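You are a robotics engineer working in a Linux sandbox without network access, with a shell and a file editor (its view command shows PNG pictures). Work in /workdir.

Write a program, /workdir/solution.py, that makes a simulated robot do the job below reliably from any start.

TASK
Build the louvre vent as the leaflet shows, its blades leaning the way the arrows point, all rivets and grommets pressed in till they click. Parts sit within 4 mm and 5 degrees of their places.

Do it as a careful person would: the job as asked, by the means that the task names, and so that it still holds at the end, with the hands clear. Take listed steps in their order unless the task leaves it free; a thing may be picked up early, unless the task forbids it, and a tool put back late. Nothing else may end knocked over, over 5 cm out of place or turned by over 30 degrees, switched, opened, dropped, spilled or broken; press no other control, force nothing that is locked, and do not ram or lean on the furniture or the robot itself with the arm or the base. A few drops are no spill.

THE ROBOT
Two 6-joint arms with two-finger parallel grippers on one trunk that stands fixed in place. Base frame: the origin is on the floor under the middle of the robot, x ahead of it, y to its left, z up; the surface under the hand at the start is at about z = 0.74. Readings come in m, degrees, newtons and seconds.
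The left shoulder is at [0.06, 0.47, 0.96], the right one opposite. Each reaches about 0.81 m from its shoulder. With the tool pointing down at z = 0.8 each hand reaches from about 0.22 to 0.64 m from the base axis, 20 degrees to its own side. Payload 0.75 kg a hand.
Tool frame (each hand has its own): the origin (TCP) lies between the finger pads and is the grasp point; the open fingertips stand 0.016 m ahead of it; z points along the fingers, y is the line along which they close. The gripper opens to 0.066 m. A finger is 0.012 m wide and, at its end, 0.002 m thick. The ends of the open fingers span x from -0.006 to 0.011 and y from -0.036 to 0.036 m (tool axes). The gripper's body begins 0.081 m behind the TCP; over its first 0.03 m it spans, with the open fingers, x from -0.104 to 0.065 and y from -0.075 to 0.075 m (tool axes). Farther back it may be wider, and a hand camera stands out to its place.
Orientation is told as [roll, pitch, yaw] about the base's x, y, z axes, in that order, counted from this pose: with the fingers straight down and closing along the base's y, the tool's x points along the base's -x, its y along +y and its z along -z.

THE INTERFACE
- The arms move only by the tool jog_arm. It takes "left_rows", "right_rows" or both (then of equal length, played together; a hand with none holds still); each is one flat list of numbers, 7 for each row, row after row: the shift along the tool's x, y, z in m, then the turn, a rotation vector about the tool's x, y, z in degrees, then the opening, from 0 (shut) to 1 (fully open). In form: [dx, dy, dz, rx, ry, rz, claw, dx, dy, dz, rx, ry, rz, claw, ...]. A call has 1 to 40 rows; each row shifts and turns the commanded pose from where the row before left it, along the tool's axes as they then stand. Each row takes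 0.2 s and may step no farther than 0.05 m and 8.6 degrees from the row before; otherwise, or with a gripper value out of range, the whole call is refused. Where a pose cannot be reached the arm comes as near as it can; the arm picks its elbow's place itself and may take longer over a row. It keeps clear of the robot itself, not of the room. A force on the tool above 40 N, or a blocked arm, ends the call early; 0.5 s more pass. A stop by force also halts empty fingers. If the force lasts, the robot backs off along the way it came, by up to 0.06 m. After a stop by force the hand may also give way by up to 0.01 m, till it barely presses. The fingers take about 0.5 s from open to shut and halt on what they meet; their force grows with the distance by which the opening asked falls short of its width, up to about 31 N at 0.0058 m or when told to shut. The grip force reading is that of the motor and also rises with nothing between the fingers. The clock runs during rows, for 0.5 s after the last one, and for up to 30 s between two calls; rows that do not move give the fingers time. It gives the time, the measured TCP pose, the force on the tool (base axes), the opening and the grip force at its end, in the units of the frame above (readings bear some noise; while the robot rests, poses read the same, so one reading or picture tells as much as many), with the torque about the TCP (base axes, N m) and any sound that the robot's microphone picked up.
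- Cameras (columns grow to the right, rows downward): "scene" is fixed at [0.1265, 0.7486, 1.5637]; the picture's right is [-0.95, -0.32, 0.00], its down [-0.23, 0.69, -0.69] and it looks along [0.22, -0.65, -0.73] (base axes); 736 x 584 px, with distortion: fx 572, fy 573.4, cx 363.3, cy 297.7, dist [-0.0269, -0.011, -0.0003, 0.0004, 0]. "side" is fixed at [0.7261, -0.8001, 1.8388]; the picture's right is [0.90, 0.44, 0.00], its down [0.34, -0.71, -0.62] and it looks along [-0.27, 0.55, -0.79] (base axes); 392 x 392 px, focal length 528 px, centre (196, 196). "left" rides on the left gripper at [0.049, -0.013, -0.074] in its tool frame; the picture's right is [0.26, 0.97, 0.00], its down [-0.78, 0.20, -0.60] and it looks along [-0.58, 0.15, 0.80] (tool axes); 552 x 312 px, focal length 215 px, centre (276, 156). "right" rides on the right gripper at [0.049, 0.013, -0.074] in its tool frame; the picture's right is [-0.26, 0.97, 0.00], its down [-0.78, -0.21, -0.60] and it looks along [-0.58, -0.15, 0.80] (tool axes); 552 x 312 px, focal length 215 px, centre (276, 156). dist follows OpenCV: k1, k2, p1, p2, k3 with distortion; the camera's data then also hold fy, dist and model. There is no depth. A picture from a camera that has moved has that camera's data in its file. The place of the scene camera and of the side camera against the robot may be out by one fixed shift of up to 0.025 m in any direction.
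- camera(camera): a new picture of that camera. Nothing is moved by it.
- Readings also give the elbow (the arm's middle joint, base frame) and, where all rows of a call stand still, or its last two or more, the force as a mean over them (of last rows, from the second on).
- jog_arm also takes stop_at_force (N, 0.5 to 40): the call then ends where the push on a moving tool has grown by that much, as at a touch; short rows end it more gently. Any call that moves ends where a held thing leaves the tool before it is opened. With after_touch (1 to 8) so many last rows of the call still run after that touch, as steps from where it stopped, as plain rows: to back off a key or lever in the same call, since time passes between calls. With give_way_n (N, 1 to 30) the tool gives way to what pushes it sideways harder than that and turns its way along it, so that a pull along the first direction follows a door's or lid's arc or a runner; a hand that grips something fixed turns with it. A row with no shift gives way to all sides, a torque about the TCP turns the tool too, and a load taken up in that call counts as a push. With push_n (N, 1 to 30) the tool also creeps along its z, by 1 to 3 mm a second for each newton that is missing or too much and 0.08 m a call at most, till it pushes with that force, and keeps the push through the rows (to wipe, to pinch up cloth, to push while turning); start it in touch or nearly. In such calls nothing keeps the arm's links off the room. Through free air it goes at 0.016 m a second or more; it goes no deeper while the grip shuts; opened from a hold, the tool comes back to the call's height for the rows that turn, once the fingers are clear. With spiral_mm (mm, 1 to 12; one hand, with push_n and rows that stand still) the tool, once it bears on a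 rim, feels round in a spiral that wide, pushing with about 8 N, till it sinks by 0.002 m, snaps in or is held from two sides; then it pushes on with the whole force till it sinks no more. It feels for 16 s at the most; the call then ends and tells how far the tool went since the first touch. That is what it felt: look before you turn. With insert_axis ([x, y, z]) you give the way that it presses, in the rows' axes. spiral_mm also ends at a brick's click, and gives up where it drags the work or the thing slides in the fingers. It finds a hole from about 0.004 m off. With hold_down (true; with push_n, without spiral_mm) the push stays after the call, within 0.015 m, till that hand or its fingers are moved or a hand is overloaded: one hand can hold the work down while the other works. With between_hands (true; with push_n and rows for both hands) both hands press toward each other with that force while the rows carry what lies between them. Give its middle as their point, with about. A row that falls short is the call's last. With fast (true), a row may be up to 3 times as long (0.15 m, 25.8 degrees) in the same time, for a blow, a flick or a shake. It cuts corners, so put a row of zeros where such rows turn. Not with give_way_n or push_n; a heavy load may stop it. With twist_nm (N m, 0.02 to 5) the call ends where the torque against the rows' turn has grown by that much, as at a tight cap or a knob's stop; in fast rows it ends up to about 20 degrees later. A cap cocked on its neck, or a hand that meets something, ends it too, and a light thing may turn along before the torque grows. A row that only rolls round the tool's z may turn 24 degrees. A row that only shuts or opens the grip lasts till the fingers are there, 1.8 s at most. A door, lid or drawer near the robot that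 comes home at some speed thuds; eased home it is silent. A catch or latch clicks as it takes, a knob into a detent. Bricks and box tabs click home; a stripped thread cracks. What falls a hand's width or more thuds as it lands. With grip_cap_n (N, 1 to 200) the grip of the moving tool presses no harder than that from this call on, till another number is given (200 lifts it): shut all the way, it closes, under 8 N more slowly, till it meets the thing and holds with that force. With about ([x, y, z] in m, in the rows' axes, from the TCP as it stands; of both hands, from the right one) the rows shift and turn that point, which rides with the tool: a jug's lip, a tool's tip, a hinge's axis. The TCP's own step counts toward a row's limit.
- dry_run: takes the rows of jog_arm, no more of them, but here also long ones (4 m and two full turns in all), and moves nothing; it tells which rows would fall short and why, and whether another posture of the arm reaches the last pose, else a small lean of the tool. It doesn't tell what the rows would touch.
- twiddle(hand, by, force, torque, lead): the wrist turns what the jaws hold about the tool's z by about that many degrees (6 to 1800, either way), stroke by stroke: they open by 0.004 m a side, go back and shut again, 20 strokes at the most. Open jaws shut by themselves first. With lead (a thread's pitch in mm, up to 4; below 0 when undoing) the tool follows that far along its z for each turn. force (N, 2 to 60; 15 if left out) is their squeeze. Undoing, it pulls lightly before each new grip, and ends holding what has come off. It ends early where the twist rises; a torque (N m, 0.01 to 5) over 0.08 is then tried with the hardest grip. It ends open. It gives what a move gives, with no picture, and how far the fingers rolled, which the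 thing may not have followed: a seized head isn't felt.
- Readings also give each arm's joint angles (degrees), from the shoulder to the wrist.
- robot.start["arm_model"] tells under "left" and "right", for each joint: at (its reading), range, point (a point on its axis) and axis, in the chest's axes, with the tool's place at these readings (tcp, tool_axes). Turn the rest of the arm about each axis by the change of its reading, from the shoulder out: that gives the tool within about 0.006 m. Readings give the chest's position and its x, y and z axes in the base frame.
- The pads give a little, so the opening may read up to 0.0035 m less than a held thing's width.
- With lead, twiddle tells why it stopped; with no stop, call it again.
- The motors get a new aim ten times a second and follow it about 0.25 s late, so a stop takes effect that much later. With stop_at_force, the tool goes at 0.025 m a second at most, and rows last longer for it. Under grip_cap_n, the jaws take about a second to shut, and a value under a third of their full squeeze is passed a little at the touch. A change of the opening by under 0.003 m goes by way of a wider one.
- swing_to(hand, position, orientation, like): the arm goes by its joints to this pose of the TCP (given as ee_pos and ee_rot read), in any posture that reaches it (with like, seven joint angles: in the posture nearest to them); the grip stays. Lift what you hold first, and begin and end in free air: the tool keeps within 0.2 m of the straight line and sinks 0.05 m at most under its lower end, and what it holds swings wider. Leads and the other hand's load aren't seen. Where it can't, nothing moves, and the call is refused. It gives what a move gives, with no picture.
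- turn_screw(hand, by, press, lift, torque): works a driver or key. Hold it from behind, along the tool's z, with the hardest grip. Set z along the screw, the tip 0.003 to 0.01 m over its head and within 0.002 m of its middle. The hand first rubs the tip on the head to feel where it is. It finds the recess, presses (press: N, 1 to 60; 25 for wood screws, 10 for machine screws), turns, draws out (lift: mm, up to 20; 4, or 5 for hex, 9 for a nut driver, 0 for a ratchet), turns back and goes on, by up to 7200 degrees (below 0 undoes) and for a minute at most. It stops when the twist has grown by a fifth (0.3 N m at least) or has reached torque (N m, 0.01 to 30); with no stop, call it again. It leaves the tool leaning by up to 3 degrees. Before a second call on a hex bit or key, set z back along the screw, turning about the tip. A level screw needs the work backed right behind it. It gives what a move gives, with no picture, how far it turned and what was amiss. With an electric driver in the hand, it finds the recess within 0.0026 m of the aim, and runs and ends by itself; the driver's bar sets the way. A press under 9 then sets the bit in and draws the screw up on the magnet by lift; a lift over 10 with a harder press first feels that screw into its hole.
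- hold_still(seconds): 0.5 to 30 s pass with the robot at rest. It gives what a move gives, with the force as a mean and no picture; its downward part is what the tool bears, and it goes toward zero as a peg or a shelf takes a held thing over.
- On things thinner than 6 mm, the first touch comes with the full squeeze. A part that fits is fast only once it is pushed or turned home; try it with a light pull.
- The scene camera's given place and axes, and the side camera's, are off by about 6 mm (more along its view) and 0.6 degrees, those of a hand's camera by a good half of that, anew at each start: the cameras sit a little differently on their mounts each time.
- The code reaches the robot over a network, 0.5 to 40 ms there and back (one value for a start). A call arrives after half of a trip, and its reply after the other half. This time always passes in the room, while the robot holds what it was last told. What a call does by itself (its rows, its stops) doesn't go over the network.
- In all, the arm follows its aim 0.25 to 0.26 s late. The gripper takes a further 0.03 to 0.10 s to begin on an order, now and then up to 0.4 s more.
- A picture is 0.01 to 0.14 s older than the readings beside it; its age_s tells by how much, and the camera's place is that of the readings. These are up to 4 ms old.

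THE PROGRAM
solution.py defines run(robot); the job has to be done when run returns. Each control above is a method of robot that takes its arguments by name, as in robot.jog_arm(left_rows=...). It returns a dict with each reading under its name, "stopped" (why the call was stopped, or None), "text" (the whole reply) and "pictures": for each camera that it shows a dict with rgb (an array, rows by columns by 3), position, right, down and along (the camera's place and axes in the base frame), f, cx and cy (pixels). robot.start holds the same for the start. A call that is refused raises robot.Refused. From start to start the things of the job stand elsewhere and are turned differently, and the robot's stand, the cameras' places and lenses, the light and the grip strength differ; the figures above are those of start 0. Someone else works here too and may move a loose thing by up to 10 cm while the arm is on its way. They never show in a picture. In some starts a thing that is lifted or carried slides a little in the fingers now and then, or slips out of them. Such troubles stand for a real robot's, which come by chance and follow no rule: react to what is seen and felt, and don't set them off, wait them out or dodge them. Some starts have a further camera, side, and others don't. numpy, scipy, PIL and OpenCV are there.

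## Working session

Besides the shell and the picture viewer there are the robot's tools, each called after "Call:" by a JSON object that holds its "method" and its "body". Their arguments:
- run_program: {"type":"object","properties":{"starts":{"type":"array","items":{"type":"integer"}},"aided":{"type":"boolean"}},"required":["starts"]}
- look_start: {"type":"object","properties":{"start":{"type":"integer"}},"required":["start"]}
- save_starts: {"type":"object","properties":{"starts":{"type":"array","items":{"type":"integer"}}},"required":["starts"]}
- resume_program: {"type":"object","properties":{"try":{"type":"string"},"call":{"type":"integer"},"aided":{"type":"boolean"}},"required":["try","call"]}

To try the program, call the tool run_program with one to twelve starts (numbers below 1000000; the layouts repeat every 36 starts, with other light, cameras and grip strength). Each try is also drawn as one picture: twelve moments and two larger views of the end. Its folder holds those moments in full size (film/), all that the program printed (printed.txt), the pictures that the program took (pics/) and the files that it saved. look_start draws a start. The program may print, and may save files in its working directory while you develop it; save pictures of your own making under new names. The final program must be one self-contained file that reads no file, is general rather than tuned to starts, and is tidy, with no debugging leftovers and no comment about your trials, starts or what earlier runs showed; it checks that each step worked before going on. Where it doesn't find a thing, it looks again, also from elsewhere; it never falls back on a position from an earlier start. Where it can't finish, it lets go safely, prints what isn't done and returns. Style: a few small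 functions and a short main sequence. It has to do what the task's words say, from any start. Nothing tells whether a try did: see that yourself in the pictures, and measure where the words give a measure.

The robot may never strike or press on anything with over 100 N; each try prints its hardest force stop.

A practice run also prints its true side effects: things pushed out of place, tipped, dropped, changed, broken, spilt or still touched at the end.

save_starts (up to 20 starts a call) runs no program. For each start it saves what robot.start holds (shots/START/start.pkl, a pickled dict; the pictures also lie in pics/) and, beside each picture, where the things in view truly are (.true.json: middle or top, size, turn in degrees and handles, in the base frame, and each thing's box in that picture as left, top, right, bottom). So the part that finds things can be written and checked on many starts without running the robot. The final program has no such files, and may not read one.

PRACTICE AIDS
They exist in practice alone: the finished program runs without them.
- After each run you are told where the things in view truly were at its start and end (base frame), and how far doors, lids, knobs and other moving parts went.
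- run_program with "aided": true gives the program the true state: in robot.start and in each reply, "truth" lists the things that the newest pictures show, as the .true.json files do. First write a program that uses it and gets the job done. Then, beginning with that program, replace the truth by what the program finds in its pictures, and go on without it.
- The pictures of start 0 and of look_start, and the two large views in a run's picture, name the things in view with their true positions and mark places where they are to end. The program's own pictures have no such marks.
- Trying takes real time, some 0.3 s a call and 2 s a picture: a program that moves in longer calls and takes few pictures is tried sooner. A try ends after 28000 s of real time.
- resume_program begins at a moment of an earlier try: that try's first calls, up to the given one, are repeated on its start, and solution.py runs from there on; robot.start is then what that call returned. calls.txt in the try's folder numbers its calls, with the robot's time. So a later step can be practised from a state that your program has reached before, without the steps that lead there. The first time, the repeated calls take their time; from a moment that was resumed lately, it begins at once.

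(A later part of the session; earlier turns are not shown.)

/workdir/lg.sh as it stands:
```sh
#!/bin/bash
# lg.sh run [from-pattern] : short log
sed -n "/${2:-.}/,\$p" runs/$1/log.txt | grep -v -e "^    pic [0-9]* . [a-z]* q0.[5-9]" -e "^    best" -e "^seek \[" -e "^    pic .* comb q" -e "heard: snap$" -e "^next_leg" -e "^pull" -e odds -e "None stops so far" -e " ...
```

```bash
cd /workdir; cat src/j_hold.py
```

```text
# ---------------------------------------------------------------- choosing a grasp

GAPE, TIGHT, NEVER = 10, 200, 1000
Move = namedtuple("Move", "cost arm grasp seat turn")


def strain(arm, T):
    """What it costs the joints to take a pose and to come to it from above."""
    if T[2, 2] > -0.3:
        return NEVER
    margin = min(arm.margin(T), arm.margin(raised(T, 30)))
    awkward = abs(arm.joints(T)[5]) / 2 + 5 * abs(T[2, 1]) + 60 * max(0, T[2, 2] + 0.6)
    return NEVER if margin < -1.8 else max(0, 12 - margin) ** 2 / 12 + 20 * max(0, -margin) + awkward


def easiest(arm, poses, opening, ignore):
    """The cost and the number of the best of some poses for the hand."""
    costs, best = [strain(arm, T) for T in poses], (NEVER, 0)
    for k in np.argsort(costs):
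        if costs[k] >= best[0]:
            break
        room = arm.room(raised(poses[k], 3), opening * MM, ignore)
        if room >= 1 or room > -3 and arm.room(raised(poses[k], 18), opening * MM, ignore) >= 1:
            best = min(best, (costs[k] + 2 * max(0, 4 - room) + TIGHT * (room < 1), k))
    return best


def plan(cell, part, start, seats):
    """The cheapest way to take a part from the pose start to one of the seats with one grasp. Grasps that failed cost more."""
    turns, best = part.kind.turns, Move(NEVER, None, None, None, None)
    for grasp, arm in itertools.product(part.kind.grasps, cell.arms):
        if grasp.cost >= best.cost:
            break
        taking, first = easiest(arm, [start @ T @ grasp.pose for T in turns], grasp.width + GAPE, [part])
        taking += 8 * part.tried[arm, grasp.cost]
        for seat in seats if grasp.cost + taking < best.cost else ():
            goal = seat.pose(seat.steps[-1])
            placing, last = easiest(arm, [goal @ T @ grasp.pose for T in turns], grasp.width + 4, [part])
            cost = grasp.cost + taking + placing + seat.cost
            if cost < best.cost:
                best = Move(cost, arm, grasp._replace(pose=turns[first] @ grasp.pose), seat, turns[last] @ inv(turns[first]))
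    return best


def holes(cell):
    """The rivets' holes in the kit's plate."""
    return [Seat(cell.board, at(-150, 189.9 + 55 * k, PLATE), straight(15, 7, 3, 0)) for k in range(4)]


def free(cell, part, seats):
    return [seat for seat in seats if cell.clearance(raised(seat.pose(), 16)[None, :3, 3], [part]) > 14 * MM]


def rests(cell, part):
    """Free places where a part can be set down to be taken anew."""
    def rest(place, cost=0):
        return Seat(cell.board, place, straight(5, 0.5), "rough", cost)

    if not part.kind.is_pin:
        places = {SCREEN: [at(-186, 0, 46.5)], FRAME: [at(10, 275, 0) @ spin(Z, yaw) for yaw in (0, 90, -90)]}
        return [rest(place) for place in places.get(part.kind, ())]
    shape, upright = part.shape, part.pose()[2, 2]
    spots = [at(x, y, 0) for x, y in ((-180, 125), (-180, -130), (-70, 180), (10, 290), (20, -285))]
    spots = [spot @ spin(Z, heading((cell.board.pose() @ spot)[:3, 3] - SHOULDERS["left" if spot[1, 3] > 0 else "right"])) for spot in spots]
    lying = [rest(spot @ at(0, 0, shape.radius) @ spin(Z, yaw) @ spin(Y, 90), 8) for spot in spots for yaw in (180, 0, 90, -90)]
    standing = [rest(spot @ at(0, 0, shape.stem), 2 if part.kind is GROMMET else 8) for spot in spots[:2]]
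    return free(cell, part, lying * int(upright < 0.5) + (standing + holes(cell) * (part.kind is RIVET)) * int(upright > -0.5))


def next_move(cell, part, seats, unknown=100):
    """Plans the move to a seat or, where that is much easier, to a resting place. What follows that costs unknown at the most."""
    best = plan(cell, part, part.pose(), seats)
    for rest in rests(cell, part) if best.cost > 12 else ():
        first = plan(cell, part, part.pose(), [rest])
        if first.cost + 5 < best.cost:
            cost = first.cost + min(plan(cell, part, rest.pose(), seats).cost, unknown) + 5
            best = first._replace(cost=cost) if cost < best.cost else best
    return best


# ---------------------------------------------------------------- picking up and putting down

def take_hold(arm, thing, grasp):
    """Shuts the fingers on a thing, steering by the hand's camera. Tells whether they hold it."""
    def over(mm):
        return pose(way * mm * MM) @ thing.pose() @ grasp.pose

    def room_along(way):
        return min(8, *[arm.room(pose(way * mm * MM) @ T, arm.claw * FULL_OPENING, [thing]) for mm in (22, 33, 44, 55)])

    T, arm.claw = thing.pose() @ grasp.pose, (grasp.width + GAPE) * MM / FULL_OPENING
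    way = max((unit(Z - T[:3, 2]), Z), key=room_along)
    arm.travel(over(55))
    for height, within in ((55, 6), (22, 2.5)):
        arm.settle(over(height), within)
        if not arm.look(thing):
            return False
        arm.settle(over(height), within / 1.5)
    arm.glide(over(0), 0.03)
    arm.settle(over(0), 1.0, 4)
    arm.grip(0)
    return grips(arm, grasp)


def grips(arm, grasp):
    return abs(arm.opening / MM - grasp.width + 1) < min(2.5, grasp.width / 2.1)


def pick(arm, part, grasp):
    if not take_hold(arm, part, grasp):
        raise Trouble(f"the {part.name} is not where it was")
    arm.held, arm.undo = part, Move(0, arm, grasp, Seat(part.carrier, part.place.value, straight(18, 8, 0.5), "rough"), np.eye(4))
    place = inv(arm.pose()) @ part.pose()
    part.hand_over(arm, place, moved_doubt(inv(place) @ pose(FINGERTIP), doubt_of([1, 0.6, 1], [1.2, 2, 1])))
    arm.glide(raised(arm.pose(), 20), 0.04)


def observe(move):
    """Looks at the seat and at the held part, which may have slid between the fingers. Tells whether both were seen."""
    arm, part, carrier = move.arm, move.arm.held, move.seat.carrier
    if not grips(arm, move.grasp):
        raise Trouble(f"the {part.name} slipped out of the hand")
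    plumb = pose(FINGERTIP) @ spin(Y, heading(arm.pose()[2, [2, 0]]))
    slide = moved_doubt(inv(part.place.value) @ plumb, doubt_of([0.2, 0.05, 0.6], [0.1, 1.2, 0.1]))
    part.place.fade(1, slide)
    eyes = [arm] if arm.other().parked else [arm.other(), arm]
    seat_seen = any([eye.look(carrier) or eye.view.located for eye in eyes])
    edge_on = part.kind is BLADE and len(eyes) > 1
    return any([eye.view.sees(part, (part.place, 50 * slide)) for eye in eyes[:2 - edge_on]]) and (seat_seen or move.seat.manner == "rough")


def tool_for(move, step):
    """The hand's pose that holds the part at a step on its way into the seat."""
    return move.seat.pose(step) @ move.turn @ inv(move.arm.held.place.value)


def lag(part, T, way):
    """By how many mm a part's worst corner lies short of the pose T, or beside it. A blade has play along its length."""
    points = part.shape.surface()
    misses = (carry(inv(T) @ part.pose(), points) - points) / MM * [1, 0.55 if part.kind is BLADE else 1, 1] @ T[:3, :3].T
    return max((misses @ way).max(), 0.75 * np.linalg.norm(np.cross(misses, way), axis=1).max())


def advance(move, step):
    """Moves the held part on by a step, with a light push if need be. Tells whether it got there without catching."""
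    arm, seat, T = move.arm, move.seat, tool_for(move, step)
    for force in (0, 3):
        arm.glide(T, 0.02, push=-seat.way() * force)
        if seat.manner == "watched" or force:
            observe(move)
        if lag(arm.held, seat.pose(step) @ move.turn, seat.way()) < 2.8 or arm.cell.snaps > 0:
            return True
    return False


def press(move, T, forces):
    """Pushes toward the seat at a pose, harder and harder, till a pin has snapped in, and then eases off."""
    arm, way = move.arm, move.seat.way()
    for force in forces:
        if arm.cell.snaps <= 0:
            arm.glide(T, 0.03, push=-way * force)
    arm.glide(arm.pose(), push=-way)


def snap_in(move):
    """Presses the held pin home. Tells whether it has snapped in, or at least stands deep in its hole."""
    pin, seat = move.arm.held, move.seat
    press(move, tool_for(move, np.eye(4)), (5, 10, 16))
    return move.arm.cell.snaps > 0 or observe(move) and lag(pin, seat.pose() @ move.turn, seat.way()) < 0.55 * pin.shape.stem


def cramped(move):
    """Tells whether the part has slid so far between the fingers that the hand no longer fits at the seat."""
    arm, part = move.arm, move.arm.held
    slid = gap(move.grasp.pose, inv(part.place.value)) / np.repeat([4 * MM, 5 * DEG], 3)
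    return np.abs(slid).max() > 1 and easiest(arm, [tool_for(move, move.seat.steps[-1])], move.grasp.width + 4, [part])[0] >= TIGHT


def enter(move):
    """Lines the held part up and moves it in. Where it catches, it is lifted and tried again a little aside."""
    arm, seat, first = move.arm, move.seat, move.seat.steps[0]
    arm.travel(raised(tool_for(move, first), 18))
    arm.cell.snaps = 0
    if seat.manner == "watched":
        watch(arm.other(), seat.pose(first)[:3, 3])
    observe(move)
    for attempt in range(4 if seat.manner == "rough" else 14):
        aside = at(*0.6 * np.sqrt(attempt) * np.array([np.cos(2.4 * attempt), np.sin(2.4 * attempt)]), 0)
        if cramped(move):
            raise Trouble(f"the {arm.held.name} has slid between the fingers")
        arm.settle(raised(tool_for(move, first), 1), 2)
        if not observe(move):
            raise Trouble(f"the {arm.held.name} is not seen over its place")
        arm.settle(tool_for(move, aside @ first), 0.8)
        passed = [first, *itertools.takewhile(lambda step: advance(move, aside @ step), seat.steps[1:])]
        if len(passed) == len(seat.steps) and (seat.manner != "snaps" or snap_in(move)):
            return
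        for step in reversed(passed):
            arm.glide(tool_for(move, aside @ step), 0.04, push=np.zeros(3))
    raise Trouble(f"the {arm.held.name} does not go in")


def release(move):
    """Opens the fingers a little, draws them back and opens them wider."""
    arm, part = move.arm, move.arm.held
    expect(move, part)
    arm.held = None
    arm.grip(move.grasp.width + 5)
    arm.glide(pose(move.seat.way() * 30 * MM) @ arm.pose())
    arm.claw = (move.grasp.width + 25) * MM / FULL_OPENING
    arm.glide(raised(arm.pose(), 12))


def expect(move, part):
    """Takes a part to have dropped into its seat."""
    fall = np.linalg.norm(move.seat.steps[-1][:3, 3]) / MM
    part.hand_over(move.seat.carrier, move.seat.place @ move.turn, doubt_of([1, 1, 1 + fall / 5], [1, 1, 0.7]))
    move.arm.cell.jolt()


def thumb(move, part, T, forces):
    """Presses a part home with the shut fingertips. The hand would hold it there at the pose T."""
    def back(mm):
        return pose(move.seat.way() * mm * MM) @ T

    arm = move.arm
    expect(move, part)
    top = next(mm for mm in range(3, 60) if part.shape.distance(carry(inv(part.pose()) @ back(mm), hand_points(0))) > 0)
    arm.grip(0)
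    arm.travel(back(top + 25))
    arm.settle(back(top + 5 + np.linalg.norm(move.seat.steps[-1][:3, 3]) / MM), 1.2)
    press(move, back(top - 1), forces)
    arm.claw = 0.2
    arm.glide(back(top + 35))


def sits(move, part, within=4):
    """Tells whether a part is seen within so many mm of its seat, from where a hand is or else from above."""
    def seated(view):
        return view.sees(part) and lag(part, move.seat.pose() @ move.turn, move.seat.way()) < within

    eye = move.arm if move.arm.other().parked else move.arm.other()
    eye.look(part.carrier)
    return seated(eye.view) or seated(look_at(eye.cell, part.pose()[:3, 3], 0.2))


def put(move):
    part, cell, manner = move.arm.held, move.arm.cell, move.seat.manner
    enter(move)
    home = tool_for(move, np.eye(4))
    release(move)
    if manner == "snaps" and cell.snaps <= 0:
        thumb(move, part, home, (5, 12, 20))
        if cell.snaps <= 0:
            raise Trouble(f"the {part.name} does not click")
    if not sits(move, part) and manner in ("plain", "watched"):
        thumb(move, part, home, (3,))
        if not sits(move, part, 8 if part.kind is BLADE else 4):
            raise Trouble(f"the {part.name} does not sit in its place")
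    part.seated = manner != "rough"


def bring(cell, part, seats):
    """Brings a part to one of the seats, by way of resting places if need be."""
    find(cell, part)
    for leg in range(5):
        move = next_move(cell, part, seats, 100 + 60 * leg)
        if move.cost >= NEVER:
            break
        part.tried[move.arm, move.grasp.cost] += 1
        pick(move.arm, part, move.grasp)
        put(move)
        part.tried.clear()
        if move.seat in seats:
            return
    raise Trouble(f"the {part.name} could not be brought to its place")


# ---------------------------------------------------------------- when something goes amiss

ATTEMPTS = 7


def lower_blindly(move):
    """Lowers the held part as if it had not turned between the fingers. If it hangs askew, the ground levels it."""
    arm, part = move.arm, move.arm.held
    slid = carry(inv(part.place.value), FINGERTIP) - carry(move.grasp.pose, FINGERTIP)
    part.place.value = inv(pose(slid) @ move.grasp.pose)
    arm.glide(raised(arm.pose(), 50))
    arm.travel(raised(tool_for(move, np.eye(4)), 60))
    for height in (45, 20):
        arm.look()
        arm.settle(raised(tool_for(move, np.eye(4)), height), 1.2)
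    arm.glide(tool_for(move, move.seat.steps[-1]), 0.02, push=np.zeros(3))


def put_back(arm):
    """Sets the held part down where it was taken from."""
    try:
        arm.glide(raised(arm.pose(), 30))
        enter(arm.undo)
    except Trouble:
        lower_blindly(arm.undo)
    release(arm.undo)


def clear_hands(cell):
    for arm in cell.arms:
        if arm.held and grips(arm, arm.undo.grasp):
            put_back(arm)
        elif arm.held:
            arm.held.lose(cell)
            arm.held = None
        if arm.pose()[2, 3] < 0.9:
            arm.grip(arm.opening / MM + 5)
            arm.glide(raised(arm.pose(), 30))


def recover(cell):
    """Empties and lifts the hands, and makes sure of the board's place."""
    clear_hands(cell)
    cell.board.loosen([6, 3, 0.1], [0.02, 0.02, 1.5])
    view = look_at(cell, cell.housing.pose()[:3, 3], 0.3)
    if view.sees(cell.housing) < FOUND and view.sees(cell.frame) < FOUND:
        find_housing(cell, cell.board)


def insist(cell, step, *arguments):
    """Does a step, and begins it anew when it goes amiss."""
    for attempt in range(ATTEMPTS):
        try:
            if attempt:
                recover(cell)
            return step(cell, *arguments)
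        except Trouble as trouble:
            print(f"{trouble}; that was attempt {attempt + 1}")
            last = trouble
    raise last


# ---------------------------------------------------------------- sliding the board

SWERVE = 0.85
RAILS = [Grasp(grasp_at((x, side * 54.7, 6), lean), 14, cost) for x, lean, cost in ((-185, 0, 0), (-223, 20, 3)) for side in (-1, 1)]


def pull(arm, hold, way):
    """Moves the board, gripped at the place hold, along a level way, learning the force that it takes."""
    board, start, push, count = arm.cell.board, arm.pose(), 14 * unit(way), int(np.linalg.norm(way) / 0.008) + 1
    place = board.pose()
    board.loosen([2.5, 2.5, 0.1], [0.02, 0.02, 1.2], hold)
    for share in np.r_[np.arange(1, count + 1) / count, 1]:
        goal = pose(way * share) @ start
        arm.glide(goal, 0.04, push)
        push = np.clip(push + 800 * (goal - arm.pose())[:3, 3], [-26, -5, -4], [26, 5, 4])
        moved = (arm.pose() - start)[:3, 3] * [1, 1, 0]
        swerve = hold @ spin(Z, -np.sign(hold[1, 3]) * SWERVE * moved[0] / DEG) @ inv(hold)
        board.place.value = inv(board.carrier.pose()) @ pose(moved) @ place @ swerve
    arm.relax()


def next_leg(cell, goal):
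    """The arm, the rail and the way for the next stretch. Each rail turns the board a little, so they are used by turns."""
    way, askew, legs = (goal - cell.board.pose())[:3, 3], gap(cell.board.pose(), goal)[5], []
    riding = [thing for thing in cell.things if thing is cell.board or thing.carrier not in (None, cell.table)]
    for arm, rail in itertools.product(cell.arms, RAILS):
        mends = -np.sign(rail.pose[1, 3] * way[0]) * askew / SWERVE
        length = np.clip((abs(way[0]) + mends) / 2 + 0.004, min(0.02, abs(way[0])), min(0.07, abs(way[0])))
        leg, T = np.array([np.sign(way[0]) * length, np.clip(way[1], -0.05 * length, 0.05 * length), 0]), cell.board.pose() @ rail.pose
        cost = rail.cost + sum(easiest(arm, [end], rail.width + GAPE, ignore)[0] for end, ignore in ((T, []), (pose(leg) @ T, riding)))
        legs.append((cost - 300 * mends, arm, rail, leg))
    cost, *leg = min(legs, key=lambda leg: leg[0])
    if cost > NEVER / 2:
        raise Trouble("no hand can slide the board")
    return leg


def slide_board(cell, goal, within):
    """Slides the board, with all that is on it, by the rails of its comb rack, to within so many mm of the pose goal()."""
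    board = cell.board
    for _ in range(10):
        if abs(goal()[0, 3] - board.pose()[0, 3]) < within * MM:
            return
        arm, rail, leg = next_leg(cell, goal())
        if not take_hold(arm, board, rail):
            raise Trouble("the board was not gripped")
        pull(arm, pose(rail.pose[:3, 3]), leg)
        arm.grip(rail.width + GAPE)
        arm.glide(raised(arm.pose(), 50))
        arm.claw = 1.0
        arm.move(raised(board.pose() @ grasp_at((-120, rail.pose[1, 3] / MM, 0), 20), 170))
        arm.look(board)
    raise Trouble("the board does not slide")
```

```bash
cd /workdir; ./lg.sh 021_start198 "bring.*frame" | tail -n 150
```

```text
(no output)
```

```bash
cd /workdir; ls runs/021_start198 | head; grep -n "^[a-z]" runs/021_start198/log.txt | cut -c1-140 | tail -n 90
```

```text
calls.txt
film
film.png
log.pkl
log.txt
pics
printed.txt
solution.py
232:cramped -> [call 201 t364] False [-0.3  0.2 -0.1  0.2  1.1  0.1]
240:sits -> [call 209 t372] True grommet [ 0.2 -0.4  0.3 -0.  -0.2 -0. ]
241:next_move -> [call 209 t372] grommet right cost 1.3 lean 20>20 from [-179.8  124.6    6.3] to [ -55. -122.   10.] final True
246:take_hold -> [call 217 t394] True grommet opening 16.4 err [-0.5  1.  -1.2 -0.2 -0.3  0.1] q [67.1 50.9 66.3  5.1 42.1 -9.5]
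250:cramped -> [call 220 t401] False [ 0.4  0.4 -1.5 -0.1 -2.4  0. ]
261:sits -> [call 233 t416] True grommet [ 0.2  0.3  0.3  0.1 -0.1  0. ]
262:next_move -> [call 233 t416] grommet left cost 2.1 lean 20>20 from [-205.   299.9   14. ] to [ 55. 122.  10.] final True
267:take_hold -> [call 242 t435] True grommet opening 16.1 err [-0.4  0.  -0.2 -0.1 -0.1 -0. ] q [  27.9   11.9  140.4   49.2   31.2 -115.5]
271:cramped -> [call 245 t443] False [ 0.4  0.1 -0.  -0.1 -1.  -0. ]
282:sits -> [call 257 t457] True grommet [ 0.1 -0.2  0.2 -0.2  0.1  0. ]
283:next_move -> [call 257 t457] grommet left cost 1.3 lean 10>10 from [-205.   354.9   14. ] to [-55. 122.  10.] final True
288:take_hold -> [call 266 t473] True grommet opening 16.4 err [ 0.7  0.2 -0.2 -0.1  0.1  0. ] q [ 25.5   7.  145.7  28.1  26.  -84.6]
292:cramped -> [call 269 t480] False [ 0.6  0.1 -0.2 -0.   0.6  0. ]
303:sits -> [call 281 t493] True grommet [-0.3 -0.2  0.1 -0.1 -0.2 -0. ]
306:next_move -> [call 284 t507] screen right cost 1.7 lean 16>15 from [  45.7 -284.2    1.2] to [ 0.  0. 10.] final True
311:take_hold -> [call 290 t517] True screen opening 11.0 err [ 0.1 -0.8 -0.5  0.1  0.   0.1] q [ 21.   32.5 102.5  -9.7  30.4  31.3]
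317:cramped -> [call 295 t529] False [-0.2 -0.  -0.4 -0.1 -0.3 -0. ]
388:sits -> [call 331 t555] True screen [ 0.6  0.3  0.2 -0.3 -0.3  0.2]
389:next_move -> [call 331 t555] comb right cost 0.9 lean 10>10 from [-155.    -0.5    0. ] to [  0.  -86.   14.5] final True
394:take_hold -> [call 339 t572] True comb opening 9.8 err [ 0.1  0.1  0.2  0.  -0.1 -0. ] q [ 58.1  36.6  88.1   7.5  46.2 -34. ]
401:cramped -> [call 344 t586] False [ 0.1 -0.1  0.9  0.3  0.2  0.1]
448:sits -> [call 367 t601] True comb [-0.2  0.6 -0.2 -0.1  0.2 -0.2]
449:next_move -> [call 367 t601] comb left cost 2.3 lean 10>10 from [-210.    -0.5    0. ] to [ 0.  86.  14.5] final True
454:take_hold -> [call 381 t632] True comb opening 10.5 err [-0.1  0.7 -0.1  0.  -0.1 -0. ] q [ 67.4  55.6  49.9   2.3  85.6 158.5]
462:cramped -> [call 386 t646] False [-0.7  0.2 -2.3  0.4 -0.6  0.2]
522:sits -> [call 414 t667] True comb [-0.9 -0.3  0.1  0.1  0.1  0.1]
523:next_move -> [call 414 t667] blade right cost 3.9 lean 10>37 from [ -65.  -285.5    0. ] to [-0.9 -0.  33.7] final True
532:take_hold -> [call 424 t690] True blade opening 1.1 err [ 0.1 -0.1  0.7  0.1  0.  -0.1] q [ 20.7  18.2 122.1  14.6  32.  -78.8]
541:cramped -> [call 429 t703] False [ 0.4 -0.  -0.6 -0.2 -0.4 -0.4]
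617:sits -> [call 460 t726] True blade [ 0.3 -0.1  0.3 -0.1 -0.1 -0.1]
618:next_move -> [call 460 t726] blade right cost 3.9 lean 10>38 from [ -96.  -285.5    0. ] to [-25.   -0.2  33.7] final True
627:take_hold -> [call 469 t746] True blade opening 1.2 err [ 0.8 -0.2 -0.1  0.   0.1  0. ] q [ 22.3  14.6 128.6  15.5  29.2 -78.1]
636:cramped -> [call 474 t759] False [ 0.8  0.  -0.6  0.6  0.1 -0.3]
714:sits -> [call 502 t778] True blade [ 0.1 -0.1  0.7 -0.   0.1 -0.1]
715:next_move -> [call 502 t778] blade right cost 3.9 lean 10>38 from [-127.  -285.5    0. ] to [-48.9  -0.4  33.6] final True
723:take_hold -> [call 511 t798] True blade opening 0.9 err [ 0.7 -0.6  0.1 -0.   0.1  0.2] q [ 24.7  11.2 134.4  16.4  26.8 -76.7]
732:cramped -> [call 516 t811] False [ 0.2 -0.3 -0.4 -0.1 -0.2  0. ]
811:sits -> [call 544 t830] True blade [-0.1 -0.2  3.5 -0.1 -0.3 -0.3]
812:next_move -> [call 544 t830] blade right cost 4.0 lean 10>38 from [-158.  -285.5    0. ] to [70.8  0.6 33.7] final True
819:take_hold -> [call 554 t851] True blade opening 1.2 err [ 0.2 -0.6 -1.   0.1  0.2 -0.1] q [ 27.9   7.4 140.4  16.4  23.9 -74.1]
827:cramped -> [call 559 t865] False [ 0.  -0.3 -1.3 -0.1  0.3 -0.6]
898:sits -> [call 591 t889] True blade [ 0.1 -0.   0.7 -0.1 -0.1 -0.1]
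899:next_move -> [call 591 t889] blade right cost 3.9 lean 10>38 from [-189.  -285.5    0. ] to [47.1  0.5 33.7] final True
905:take_hold -> [call 599 t908] True blade opening 2.1 err [ 0.4 -1.3 -0.3 -0.   0.3 -0. ] q [ 29.6   5.1 143.3  18.1  27.  -73.2]
914:cramped -> [call 604 t924] False [ 0.1 -1.  -1.2 -0.1  0.4 -0. ]
985:sits -> [call 633 t944] True blade [-0.2  0.2  0.2 -0.3 -0.1 -0.1]
986:next_move -> [call 633 t944] blade right cost 4.0 lean 10>38 from [-220.  -285.5    0. ] to [23.2  0.3 33.7] final True
991:take_hold -> [call 643 t967] True blade opening 1.4 err [ 0.4  0.  -0.6 -0.   0.4 -0. ] q [ 36.2   0.2 151.1  15.1  19.5 -65.2]
1000:cramped -> [call 648 t982] False [ 0.7 -0.2 -0.4 -0.2  0.5 -0.4]
1071:sits -> [call 679 t1004] True blade [ 0.2 -0.2  0.9 -0.1  0.2 -0.2]
1075:next_move -> [call 682 t1016] frame left cost 7.1 lean 9>10 from [ 11.6 284.5   0.5] to [ 0.  0. 53.] final True
1080:take_hold -> [call 690 t1029] True frame opening 22.6 err [ 0.8  0.6 -0.1 -0.   0.  -0.2] q [ 16.5  28.2 110.3   0.4  33.7  21.2]
1090:cramped -> [call 695 t1042] False [ 1.2  0.  -1.2 -0.2  0.4 -0.2]
1139:cramped -> [call 723 t1066] False [ 1.7 -0.1 -1.2 -0.8  0.6 -0.1]
1220:cramped -> [call 766 t1098] False [ 2.1 -0.2 -1.  -0.9 -7.3 -0.3]
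1269:cramped -> [call 789 t1114] False [ 2.5 -0.2 -1.4 -0.9 -9.7 -0. ]
1318:cramped -> [call 811 t1129] False [  3.3  -0.2  -2.2  -1.3 -11.2  -0. ]
1399:cramped -> [call 849 t1154] False [  4.1  -0.   -2.2  -1.1 -11.9  -0.1]
1473:sits -> [call 882 t1185] False frame [ 1.9  0.7  1.3 -0.2  1.9 -0.4]
1474:thumb [call 882 t1185] 
1480:sits -> [call 889 t1196] True frame [ 0.1  0.5  1.7  0.2 -0.1 -0.8]
1481:next_move -> [call 889 t1196] rivet right cost 4.4 lean 40>39 from [-150.1  189.8   14.1] to [ 93.7 -61.7  12. ] final True
1487:take_hold -> [call 897 t1219] True rivet opening 13.1 err [-1.7  0.4 -0.8  0.1  0.1 -0.1] q [ 69.7  56.   61.5 -15.5  23.3  24.4]
1491:cramped -> [call 900 t1225] False [-1.2  0.2 -1.1  0.3 -0.5 -0.3]
1502:thumb [call 915 t1242] 
1505:recover [call 923 t1253] 
1509:seek [call 928 t1270] rivet
1538:seek -> [call 954 t1360] [[92.0, -61.0, -253.0, 1.0, 0]]
1541:recover [call 954 t1360] 
1545:seek [call 956 t1367] rivet
1574:seek -> [call 982 t1457] [[92.0, -61.0, -253.0, 1.0, 0]]
1577:recover [call 982 t1457] 
1581:seek [call 984 t1465] rivet
1610:seek -> [call 1010 t1555] [[92.0, -61.0, -253.0, 1.0, 0]]
1613:recover [call 1010 t1555] 
1617:seek [call 1012 t1562] rivet
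1646:seek -> [call 1038 t1652] [[92.0, -61.0, -253.0, 1.0, 0]]
1649:recover [call 1038 t1652] 
1653:seek [call 1040 t1659] rivet
1682:seek -> [call 1066 t1750] [[91.0, -61.0, -253.0, 1.0, 0]]
1685:recover [call 1066 t1750] 
1689:seek [call 1068 t1757] rivet
1718:seek -> [call 1094 t1847] [[91.0, -61.0, -253.0, 1.0, 0]]
1722:next_leg -> [call 1094 t1847] right rail [-181.3  -54.7   21. ] leg [35.3 -0.9  0. ] left [61.1 -0.3  0.3  0.1  0.2  0.1]
1727:take_hold -> [call 1103 t1866] True board opening 13.7 err [ 0.2 -0.8 -0.5  0.   0.2 -0.1] q [59.7 34.6 97.   0.7 47.7 61.7]
1728:pull -> [call 1110 t1874] [35.3 -0.9  0. ] F [0.9 0.2 1.6]
1731:next_leg -> [call 1114 t1880] left rail [-181.3   54.7   21. ] leg [24.3 -1.2  0. ] left [24.2 -4.6  0.5  0.1  0.2 -2.5]
1736:take_hold -> [call 1123 t1902] True board opening 13.9 err [ 1.  -0.3 -0.   0.1  0.2 -0.2] q [58.1 46.7 73.5  5.  61.5 61.6]
1737:pull -> [call 1129 t1908] [24.3 -1.2  0. ] F [-0.1  1.7 -3.7]
1740:slide_board -> [call 1133 t1914] [-4.1 -2.9  0.7  0.1  0.2 -1.2] board [529.2 -28.3 753.3] 0.7
```

```bash
cd /workdir; cat src/g_arm.py src/h_cell.py
```

```text
# ---------------------------------------------------------------- moving an arm

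class Trouble(Exception):
    """A step did not go as it should."""


def raised(T, mm):
    return shift(z=mm * MM) @ T


class Arm:
    def __init__(self, cell, hand):
        self.cell, self.hand, self.side = cell, hand, 1 if hand == "left" else -1
        self.claw, self.parked, self.adrift = 1.0, False, True
        self.q = self.held = self.undo = self.view = None
        self.bias = np.zeros(6)
        self.offsets = Guess(cell.belief, np.zeros(6), np.diag((np.array([1.2, 0.6, 0.8, 3, 1.5, 1.8]) * DEG) ** 2))
        self.flex = Guess(cell.belief, np.zeros(6), doubt_of(0.8, 0.2))
        self.mount = Guess(cell.belief, MOUNTS[hand], doubt_of(3, 0.35))
        self.read(cell.robot.start)
        self.aim = chain(hand, self.q)[0]

    def other(self):
        return self.cell.arms[self.hand == "left"]

    def read(self, reply):
        axes = Rotation.from_euler("xyz", reply[self.hand + "_ee_rot"], degrees=True).as_matrix() @ DOWN
        self.note(pose(reply[self.hand + "_ee_pos"], axes))
        self.opening, self.force = reply[self.hand + "_opening"], np.array(reply[self.hand + "_wrist_force"])

    def note(self, T):
        """Takes a reading of the tool's pose. What was learnt of the arm's flex fades as its posture changes."""
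        q = joints_for(self.hand, T)
        keep = 1 if self.q is None else np.exp(-np.abs(q - self.q) @ [2, 2, 1.5, 1, 1, 0.7])
        self.q, self.flex.value = q, self.flex.value * keep
        self.flex.fade(keep, (1 - keep ** 2) * doubt_of(0.7, 0.2) + (1 - keep) ** 3 * doubt_of(2.5, 0.5))

    def pose(self, q=None):
        """Where the tool truly is when the joints read q."""
        return chain(self.hand, (self.q if q is None else q) + self.offsets.value)[0] @ nudge(self.flex.value)

    def eye(self):
        return self.pose() @ self.mount.value

    def joints(self, T):
        return joints_for(self.hand, T @ inv(nudge(self.flex.value))) - self.offsets.value

    def bent(self, T, elbow):
        """The joints for a pose, drawn in till the elbow reads so many degrees. A nearly straight elbow may flip over."""
        q = self.joints(T)
        return q + max(0, elbow * DEG - q[2]) * np.array([0, -0.5, 1, 0, -0.5, 0])

    def margin(self, T):
        """Degrees that the joints have to spare at this pose."""
        q = self.joints(T)
        return np.minimum(q - LOWEST, HIGHEST - q).min() / DEG

    def room(self, T, opening=None, ignore=()):
        """The gap in mm between the hand, with what it holds, and everything else."""
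        points = hand_points(self.opening if opening is None else opening)
        if self.held and self.held not in ignore:
            points = np.r_[points, carry(self.held.place.value, self.held.shape.surface())]
        return self.cell.clearance(carry(T, points), ignore) / MM

    def command(self, q):
        return chain(self.hand, np.clip(q - sag(self.hand, q), LOWEST - 4 * DEG, HIGHEST + 3.7 * DEG))[0]

    def swing(self, q):
        """Goes to these joint readings through free air, and so makes the commanded pose known."""
        T = self.command(q)
        self.cell.call("swing_to", hand=self.hand, position=T[:3, 3].tolist(), like=np.insert(q / DEG, 2, 0).tolist(),
                       orientation=Rotation.from_matrix(T[:3, :3] @ DOWN).as_euler("xyz", degrees=True).tolist())
        self.aim, self.adrift = T, False

    def send(self, aims):
        """Plays commanded poses, one a row. An arm that is adrift already does what it can of them."""
        rows = []
        for T in aims:
            step = gap(self.aim, T)
            for left in range(int(max(np.linalg.norm(step[:3]) / 0.047, np.linalg.norm(step[3:]) / DEG / 8.4)) + 1, 0, -1):
                step = gap(self.aim, T) / left
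                rows.append([*step[:3], *step[3:] / DEG, self.claw])
                self.aim = self.aim @ nudge(step)
        for first in range(0, len(rows), 40):
            reply = self.cell.call("jog_arm", **{self.hand + "_rows": np.ravel(rows[first:first + 40]).tolist()})
            if reply["stopped"] or "short by" in reply["text"]:
                tolerable, self.aim, self.adrift = self.adrift and not reply["stopped"], chain(self.hand, self.q)[0], True
                if tolerable:
                    return
                raise Trouble(f"the {self.hand} arm " + ("lost its hold" if "left the tool" in reply["text"] else "was stopped"))

    def follow(self, path, push=None):
        """Runs through joint readings, leading each joint by its friction and by what the push (N) needs.

        Without a push the way is free, so the arm learns its bias from where it ends, and then rests."""
        T, jacobian = chain(self.hand, self.q)
        effort = 0 if push is None else jacobian[:3].T @ (push @ T[:3, :3]) / STIFFNESS
        ways = np.clip((np.diff([self.q, *path], axis=0) + effort) / (0.05 * DEG), -1, 1)
        aims = [self.command(q + effort + self.bias + way * (FRICTION + FRICTION_PER_SAG * np.abs(sag(self.hand, q)))) for q, way in zip(path, ways)]
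        self.send(aims + [aims[-1]] + (push is None) * [aims[-1], self.command(path[-1] + self.bias)])
        if push is None:
            miss = np.clip(path[-1] - self.q, -0.4 * DEG, 0.4 * DEG) * [0.25, 0.25, 0.2, 0.1, 0.2, 0.1]
            self.bias = np.clip(self.bias + miss, -0.7 * DEG, 0.7 * DEG)

    def line(self, start, end, speed):
        way = gap(start, end)
        count = int(max(np.linalg.norm(way[:3]), np.linalg.norm(way[3:]) / 4) / (0.2 * speed)) + 1
        return [np.clip(self.bent(start @ nudge(way * share), 20), LOWEST - 3 * DEG, HIGHEST + 2 * DEG) for share in np.arange(1, count + 1) / count]

    def glide(self, T, speed=0.06, push=None):
        self.follow(self.line(self.pose(), T, speed), push)

    def relax(self):
        self.send([self.command(self.q + self.bias)])

    def error(self, T):
        """How far the fingertips are from a pose, in mm; the height counts less."""
        way = carry(T, FINGERTIP) - carry(self.pose(), FINGERTIP)
        return max(np.linalg.norm(way * [1, 1, 0.6]), 0.07 * np.linalg.norm(gap(self.pose(), T)[3:])) / MM

    def settle(self, T, within, tries=6):
        """Corrects the pose in free air till it is within so many mm."""
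        for attempt in range(tries):
            if self.error(T) < within * (1 + attempt / 8):
                break
            self.glide(T)
            if self.force[2] > 20:
                self.glide(raised(self.pose(), 10))
                raise Trouble(f"the {self.hand} hand met something")

    def move(self, T):
        """Goes up, across and down to a pose, as low as is safe."""
        start = self.pose()
        for height in max(start[2, 3], T[2, 3]) + np.arange(0, 0.2, 0.02):
            ends = [self.pose(self.bent(shift(z=height - end[2, 3]) @ end, 34)) for end in (start, T)]
            first, last = [np.clip(self.joints(end), LOWEST, HIGHEST) for end in ends]
            count = int(np.abs((last - first) / DEG / [3, 3, 5, 7, 7, 7.5]).max() * 1.2) + 1
            across = [first + (last - first) * share for share in np.interp(np.arange(1, count + 1) / count, (0, 0.15, 0.85, 1), (0, 0.08, 0.92, 1))]
            if all(self.room(self.pose(q)) > 15 for q in across):
                break
        if self.adrift:
            self.glide(ends[0])
            self.swing(first)
        self.bias = self.bias * [0, 0.7, 0.3, 0, 0, 0]
        self.follow(self.line(self.pose(), ends[0], 0.1) + across + self.line(ends[1], T, 0.1))

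    def park(self):
        if not self.parked:
            self.move(hand_pose((0.34, self.side * 0.42, 0.98), -self.side * 10, 10))
        self.parked = True

    def travel(self, T):
        self.other().park()
        self.parked = False
        self.move(T)

    def grip(self, width):
        self.claw = float(np.clip(width * MM / FULL_OPENING, 0, 1))
        self.send([self.aim] * 3)

    def look(self, thing=None):
        """Takes a picture and finds the camera's place by the fixed things. Tells how well a thing is seen."""
        self.view = View(self)
        self.view.locate()
        for landmark in self.cell.landmarks[2:]:
            landmark is thing or self.view.sees(landmark)
        if thing is self.cell.board and self.view.located:
            return self.view.located
        return thing and self.view.sees(thing, (self.flex, doubt_of(3, 0.5)), (thing.place, doubt_of(1.5, 0.5)))


# ---------------------------------------------------------------- the parts and the work place

Grasp = namedtuple("Grasp", "pose width cost")


def grasp_at(point, lean=0, yaw=0, beyond=0):
    """The tool's pose in a part's frame: its fingertips lie so far beyond the point, leaning about their closing line."""
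    return hand_pose(np.array(point) * MM, yaw) @ spin(Y, -lean) @ pose(Z * beyond * MM - FINGERTIP)


def edge_grasps(width, spots, lowest, leans, yaw=0):
    """Grasps at spots (x, y, cost) that keep the fingertips' lower corner at the height lowest."""
    return [Grasp(grasp_at((x, y, lowest + 5 * abs(np.sin(lean * DEG))), lean, yaw), width, cost + abs(lean - 8) / 10)
            for x, y, cost in spots for lean in leans]


def pin_grasps(pin):
    """Grasps of a pin's head from above, from the side and from below, at a pinch also askew, and of the whole pin by its ends."""
    for lean, sign in itertools.product((0, 10, 20, 30, 40, 50, 60, 70, 120, 130, 135, 140), (1, -1)):
        up = 2.6 + 5 * np.sin(lean * DEG) + 2.5 * abs(np.cos(lean * DEG))
        T = grasp_at((0, 0, up if lean < 90 else pin.height - up), sign * lean, beyond=2.5)
        for skew in (0, -22, 22) if 40 < lean < 130 else (0,):
            cost = abs(min(lean, 70) - 12) / 10 + (sign < 0) + 2 * abs(skew)
            yield Grasp(T @ pose(FINGERTIP) @ spin(Z, skew) @ pose(-FINGERTIP), 2 * pin.radius + abs(skew) / 15, cost)
    for sign in (1, -1):
        yield Grasp(at(0, 0, (pin.height - pin.stem) / 2) @ spin(X, sign * 90) @ grasp_at((0, 0, -4.5)), pin.height + pin.stem, 6)


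class Kind:
    """What all parts of one sort share: shape, grasps, how many turns about z leave them alike and, for pins, their tint."""

    def __init__(self, name, shape, grasps, turns, tint=None):
        self.name, self.shape, self.grasps, self.tint = name, shape, sorted(grasps, key=lambda grasp: grasp.cost), tint
        self.is_pin = tint is not None
        self.turns = [spin(Z, 360 * k / turns) for k in range(turns)]


GROMMET_SHAPE = Pin(8.85, 10, (0.75, 1.8), 4, 6, (0, 47, 90, 180), bore=3.4)
RIVET_SHAPE = Pin(7.3, 10, (0.8, 2.2), 2.8, 12, (0, 66, 90, 112, 180))
BORDERS = [(x, y, -x / 12) for x in (-15, -39) for y in (86, -86)]
GROMMET = Kind("grommet", GROMMET_SHAPE, pin_grasps(GROMMET_SHAPE), 24, ((-0.8, -0.6, 0), -3.75))
RIVET = Kind("rivet", RIVET_SHAPE, pin_grasps(RIVET_SHAPE), 24, ((0, -1, 0), 0.3))
SCREEN = Kind("screen", screen_shape(), edge_grasps(12, ((0, 0, 0), (-8, 0, 1)), 5.5, (0, 10, 15, 20)), 2)
COMB = Kind("comb", comb_shape(), edge_grasps(11, ((0, -2, 0), (0, -26, 2)), 30, (0, 10, 20, 30, 40), 90), 1)
BLADE = Kind("blade", blade_shape(), edge_grasps(3, ((0, 0, 0), (0, -15, 0.3), (0, -30, 1)), 30, (0, 10, 20, 30), 90)
             + edge_grasps(3, ((0, 0, 8),), 40, (0, 20), 90), 2)
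FRAME = Kind("frame", frame_shape(), edge_grasps(24, BORDERS, 5, (0, 10, 20, 30, 40)) + edge_grasps(24, BORDERS, 5, (0, -15, -30), 180), 1)


class Part(Thing):
    """A part of the kit. While it is lost, it is thought to be out of the way under the table."""

    def __init__(self, cell, kind, place, doubt):
        super().__init__(cell, kind.name, kind.shape, cell.board, place, doubt)
        self.kind, self.tried, self.seated = kind, Counter(), not self.lost()

    def lost(self):
        return self.pose()[2, 3] < 0.6

    def hand_over(self, carrier, place, doubt):
        self.place.reset(place, doubt)
        self.carrier, self.seated = carrier, False

    def lose(self, cell):
        self.hand_over(cell.table, inv(cell.table.pose()) @ pose((*self.pose()[:2, 3], 0.5)), doubt_of(1, 1))


def straight(*distances, way=Z):
    return [pose(way * mm * MM) for mm in distances]


class Seat:
    """A place for a part, with the steps that lead there: shifts and tilts in the carrier's axes. The fingers let go at the last one.

    A part snaps into it, is watched by the other hand on its way in, or need only be laid there roughly."""

    def __init__(self, carrier, place, steps, manner="plain", cost=0):
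        self.carrier, self.place, self.steps, self.manner, self.cost = carrier, place, steps, manner, cost

    def pose(self, step=np.eye(4)):
        return self.carrier.pose() @ pose(self.place[:3, 3]) @ step @ pose(axes=self.place[:3, :3])

    def way(self):
        """The direction that leads out of the seat."""
        return unit((self.pose(self.steps[-2]) - self.pose(self.steps[-1]))[:3, 3])


class Cell:
    def __init__(self, robot):
        self.robot, self.belief, self.things, self.snaps = robot, Belief(), [], 0
        self.arms = Arm(self, "left"), Arm(self, "right")
        Thing(self, "robot", robot_shape(), None, np.eye(4), np.zeros((6, 6)))
        self.table = Thing(self, "table", table_shape(), None, shift(0.57, -0.02, 0.752), doubt_of([100, 100, 4], [0.1, 0.1, 5]))
        self.board = Thing(self, "board", board_shape(), self.table, np.eye(4), doubt_of([1, 1, 0.01], [0.01, 0.01, 0.2]))
        self.housing = Thing(self, "housing", housing_shape(), self.board, np.eye(4), doubt_of([0.6, 0.6, 0.1], [0.02, 0.02, 0.3]))
        self.landmarks = [self.housing, self.board]
        self.grommets = [Part(self, GROMMET, at(-205, 189.9 + 55 * k, PLATE), doubt_of([0.8, 0.8, 0.5], 0.5)) for k in range(4)]
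        self.screen = Part(self, SCREEN, at(42, -285.5, 0), doubt_of([3, 3, 0.2], [0.1, 0.1, 1]))
        self.combs = [Part(self, COMB, at(x, -0.5, 0), doubt_of([0.6, 2, 0.2], [0.1, 0.7, 0.3])) for x in (-155, -210)]
        self.blades = [Part(self, BLADE, at(-65 - 31 * k, -285.5, 0), doubt_of([0.6, 2, 0.2], [0.1, 1.5, 0.3])) for k in range(6)]
        self.frame = Part(self, FRAME, at(20, 300, -200), doubt_of(1, 1))
        self.rivets = [Part(self, RIVET, at(-180, 280, -200), doubt_of(1, 1)) for _ in range(4)]

    def clearance(self, points, ignore=()):
        things = [thing for thing in self.things if thing not in ignore and thing.carrier not in self.arms]
        return min(thing.shape.distance(carry(inv(thing.pose()), points)) for thing in things)

    def jolt(self):
        """Allows for the little that fitting a part may have shifted the loose landmarks."""
        for thing in self.landmarks:
            thing.loosen([0.3, 0.3, 0.02], [0.01, 0.01, 0.1])

    def call(self, control, **arguments):
        """Makes a move, takes its readings and counts the pins that were heard to snap in and did not pop out."""
        try:
            reply = getattr(self.robot, control)(**arguments)
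        except self.robot.Refused as refusal:
            raise Trouble(f"a move was refused ({refusal})") from refusal
        for arm in self.arms:
            arm.read(reply)
        heard = reply["text"].partition("heard:")[2].partition("\n")[0]
        self.snaps += heard.count("snap") + heard.count("click") - heard.count("pop")
        return reply
```

```bash
cd /workdir; sed -n '1075,1512p' runs/021_start198/log.txt | grep -v -e "^    best" | sed 's/  */ /g; s/\[ /[/g; s/ \]/]/g' | cut -c1-190 | awk 'NR<70 || NR>385'
```

```text
next_move -> [call 682 t1016] frame left cost 7.1 lean 9>10 from [11.6 284.5 0.5] to [0. 0. 53.] final True
 pic 264 l all q0.68 [-1. -0.6 0.4 -0. -0. -0.2]
 pic 264 l frame q0.76 [2.1 0.3 -0.5 -0.3 -0.4 -0.2]
 pic 265 l all q0.70 [-0.2 -0.3 -0.1 -0. 0. -0.]
 pic 265 l frame q0.77 [0.7 -0. -0.4 -0.2 -0.3 -0.1]
take_hold -> [call 690 t1029] True frame opening 22.6 err [0.8 0.6 -0.1 -0. 0. -0.2] q [16.5 28.2 110.3 0.4 33.7 21.2]
 pic 266 r all q0.63/0.63 [-1.1 -1. 0.6 0. -0. 0.]
 pic 266 r comb q0.59 [-0.3 -0.3 0.3 0.1 -0.1 0.1]
 pic 266 r comb q0.55 [0. 0.1 -0.2 -0. -0. -0.]
 pic 266 r housing q0.66 [0.1 -0.2 -0. -0. 0. 0.]
 pic 267 l all q0.67 [-0.6 -0.2 -0.1 -0.1 -0. -0.1]
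 pic 267 l comb q0.50 [0. -0. 0. 0. -0. -0.]
 pic 267 l housing q0.67 [-0. 0. 0. -0. -0. 0.]
 pic 266 r frame q0.69 [1.3 0.4 -0.7 -0.1 0.3 0.3]
 pic 267 l frame q0.72 [-0.1 0.3 -0.3 -0.1 -0.7 -0.3]
cramped -> [call 695 t1042] False [1.2 0. -1.2 -0.2 0.4 -0.2]
 pic 268 r all q0.57/0.58 [0.1 0.2 0.1 -0. 0. 0.1]
 pic 268 r comb q0.54 [0. 0.1 -0.1 -0. 0. -0.]
 pic 268 r housing q0.55/0.64 [0. 0.2 -0. 0. -0. 0.1]
 pic 269 l all q0.68 [-0.3 -0.2 -0.1 0. 0.1 -0.]
 pic 269 l housing q0.73 [-0. -0.1 -0. -0. 0. -0.]
 pic 268 r frame q0.70 [0.2 -0. 0. -0. 0.5 0.]
 pic 269 l frame q0.72 [0. 0.1 0. -0. -0.4 -0.1]
 lined [call 704 t1053] [-0.6 0. -1.4 0.2 -0.1 -0.1] aside [-0. -0.] waist -47
 pic 270 r all q0.59/0.61 [0.1 0. 0. 0. 0. 0.]
 pic 270 r comb q0.53 [-0. 0.1 0. -0. 0. -0.]
 pic 270 r housing q0.59/0.62 [0.1 0.1 -0. 0. 0. 0.]
 pic 271 l all q0.69 [-0.1 -0.1 0. 0. 0.1 -0.]
 pic 271 l housing q0.73 [0. -0.1 -0. -0. 0. -0.]
 pic 270 r frame q0.67 [0.1 -0.2 0.3 -0. 0.1 -0.]
 pic 271 l frame q0.73 [0.1 0. -0.1 -0. -0.2 -0.]
 at 14 lag 1.7 [-1.6 0.7 -2.6 0.2 0.1 -0.2] F [-0. 0. 1.]
 pic 272 r all q0.61/0.60 [0.1 0.1 0. 0. 0. 0.]
 pic 272 r comb q0.55 [-0. 0.1 0. -0. 0. -0.]
 pic 272 r housing q0.60/0.63 [0. 0.1 -0. 0. 0. 0.]
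 pic 273 l all q0.70 [-0.3 0. 0.1 0. 0. -0.]
 pic 273 l housing q0.73 [-0. -0. -0. -0. 0. -0.]
 pic 272 r frame q0.67 [0.1 -0.2 0.9 -0.2 -0.1 -0.]
 pic 273 l frame q0.73 [0.1 0. -0.2 -0. -0.1 0.]
 at 14 lag 1.9 [-1.7 -1.4 -4.3 0. 0.1 -0.2] F [8. -11. -5.]
 pic 274 r all q0.61/0.61 [0. 0.2 0.2 0. -0. 0.]
 pic 274 r comb q0.61 [-0.1 0. 0.1 0. 0. 0.]
 pic 274 r housing q0.57/0.59 [0. 0.1 0. 0. 0. 0.]
 pic 275 l all q0.69 [-0.4 -0. 0.1 -0. 0.1 -0.]
 pic 275 l housing q0.73 [-0. -0.1 -0. -0. 0. -0.]
 pic 274 r frame q0.71 [0.1 -0.2 0.2 -0.1 0.3 0.]
 pic 275 l frame q0.74 [0.1 0. -0. -0. -0.3 0.]
 at 9 lag 2.3 [-2. -1.3 -2.7 0.2 0.2 -0.3] F [8. -10. -3.]
 pic 276 r all q0.62/0.63 [0.1 0.1 0.1 0. -0. 0.]
 pic 276 r comb q0.61 [-0.1 0. 0.1 0. 0. 0.]
 pic 276 r housing q0.61/0.64 [0.1 0.1 0. 0. -0. 0.]
 pic 277 l all q0.71 [-0.1 -0.1 0.2 -0. 0. -0.]
 pic 277 l housing q0.73 [0. -0.1 0. -0. -0. -0.]
 pic 276 r frame q0.71 [-0.1 -0.3 0.1 -0.1 0.2 -0.]
 pic 277 l frame q0.73 [0.1 0. 0. -0. -0.2 0.]
 at 9 lag 3.2 [-3.4 -0.2 -1.8 -0.1 0.1 -0.4] F [-7. 7. -1.]
 pic 278 r all q0.62/0.62 [0. 0. 0.1 0. -0. 0.]
 pic 278 r comb q0.63 [-0.1 -0. 0.1 0. 0. 0.]
 pic 278 r housing q0.60/0.61 [0. 0. 0. 0. 0. -0.]
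 pic 279 l all q0.70 [-0.2 0. 0.2 0. 0.1 -0.]
 pic 279 l housing q0.72 [-0. -0. 0. -0. -0. -0.]
 pic 278 r frame q0.71 [0. -0.3 0.1 -0.1 0.2 -0.]
 pic 279 l frame q0.74 [0.1 0. 0. -0. -0.3 0.]
 at 9 lag 2.8 [-3.1 -0. -2.7 0. 0.3 -0.4] F [-5. 4. -0.]
cramped -> [call 723 t1066] False [1.7 -0.1 -1.2 -0.8 0.6 -0.1]
 pic 280 r all q0.55/0.60 [-0. -0.5 -0.3 -0.1 0. -0.]
 pic 280 r comb q0.53 [0. 0. -0.1 -0. -0. -0.]
 pic 280 r housing WIDE q0.51/0.66 [2.9 1. -4.3 1. -0.2 -0.5]
 pic 281 l all q0.70 [-0.4 0.6 -0.4 0.1 0.1 -0.]
 pic 359 l housing q0.72 [-0. -0. -0. -0. 0. -0.]
 pic 358 r frame q0.71 [-0.4 -0.2 0.3 -0.2 0.8 -0.1]
 pic 359 l frame q0.71 [0. 0. 0.1 0. -0.2 -0.]
 at 3 lag 1.9 [1.1 1.5 0.3 -0. 0.5 -0.2] F [3. 0. 2.]
 pic 360 r all q0.59/0.59 [0.1 0.2 0. -0. -0. -0.]
 pic 360 r comb q0.57 [-0.1 -0.1 0. -0. 0. 0.]
 pic 360 r housing q0.48/0.51 [-0.2 0.1 -0. 0. -0. -0.]
 pic 360 r frame q0.72 [1.8 0.2 1.7 -0.4 1.6 -0.7]
 sitlag 5.2
 pic 361 l all q0.66 [-1.2 0.3 1.7 -0.1 -0. -0.2]
 pic 361 l comb q0.40 [0. 0. 0. 0. 0. 0.]
 pic 361 l frame q0.72 [1.4 1. -1. 0.2 0.5 0.4]
 sitlag 5.0
sits -> [call 882 t1185] False frame [1.9 0.7 1.3 -0.2 1.9 -0.4]
thumb [call 882 t1185] 
 pic 362 l all q0.69 [-0. -1.4 -1.5 0.2 0. -0.2]
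 pic 362 l comb q0.53 [0.3 -1.8 -0.5 -0. 0.1 -0.3]
 pic 362 l housing q0.74 [0.2 0. -0.1 0. -0. -0.1]
 pic 362 l frame q0.73 [0. 0.5 1.8 0.1 -0.1 -0.8]
 sitlag 2.1
sits -> [call 889 t1196] True frame [0.1 0.5 1.7 0.2 -0.1 -0.8]
next_move -> [call 889 t1196] rivet right cost 4.4 lean 40>39 from [-150.1 189.8 14.1] to [93.7 -61.7 12.] final True
 pic 363 r all q0.62/0.62 [0.6 0.7 -2.8 0.4 0.3 0.2]
 pic 363 r frame q0.54 [-0.1 0.4 -0.4 -0.3 -0.3 -0.4]
 pic 363 r rivet q0.66 [0.6 -0.2 0.1 -0.1 0. -0.]
 pic 364 r all q0.62/0.61 [-0.1 -0.5 0.6 -0. -0. 0.]
 pic 364 r rivet q0.68 [0.2 -0.1 0.2 -0.1 0. -0.]
take_hold -> [call 897 t1219] True rivet opening 13.1 err [-1.7 0.4 -0.8 0.1 0.1 -0.1] q [69.7 56. 61.5 -15.5 23.3 24.4]
 pic 365 r all q0.59/0.60 [2.3 0.2 -3.3 0.2 -0.8 0.2]
 pic 365 r frame q0.58/0.59 [0.1 -0.1 -0.9 0.1 -0.7 0.1]
 pic 365 r rivet q0.68 [0. 0.5 -0. -0.2 0.6 0.]
cramped -> [call 900 t1225] False [-1.2 0.2 -1.1 0.3 -0.5 -0.3]
 pic 366 r all q0.66 [1.8 -0.5 -0. 0.1 0.4 0.]
 pic 366 r frame q0.65 [0.5 -0.2 0.4 0.1 0.6 0.1]
 pic 366 r rivet q0.68 [0.1 0.2 -0.2 -0.2 0.1 -0.]
 lined [call 905 t1231] [-0.6 -0.4 0.1 -0.1 0.2 -0.3] aside [0. 0.] waist 37
 at 8 lag 1.2 [0.2 0.2 1.1 0. 0.2 -0.2] F [1. 1. 2.]
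 at 5 lag 1.2 [0.6 0.2 1.1 0.1 -0.1 0.3] F [2. 2. 4.]
 pic 367 r all q0.61/0.62 [-0.1 -0.7 -1.7 0. -0.3 0.4]
 pic 367 r frame q0.63/0.67 [-0.2 -0.1 0.4 0.2 0.3 0.1]
 pic 367 r rivet q0.60/0.63 [0.2 0.2 0.2 1. -1.1 -0.]
 nosnap lag 6.2
thumb [call 915 t1242] 
TROUBLE [call 923 t1253] put the rivet does not click
PRINT the rivet does not click; that was attempt 1
recover [call 923 t1253] 
 pic 368 l all q0.68 [0.9 1.2 -3.8 0.4 -1.5 -0.1]
 pic 368 l frame q0.75 [-0.3 0.1 -0. 0. 0.2 0.4]
 pic 368 l housing q0.73 [0.5 -0.1 -0. 0. -0. -0.3]
seek [call 928 t1270] rivet
 pic 369 r all q0.71 [3.1 0. -2.8 -0.2 -0.7 0.2]
 pic 369 r frame q0.76 [0. -0.1 -0. 0.1 -0.1 -0.1]
 strays pic 369 [] TRUE []
```

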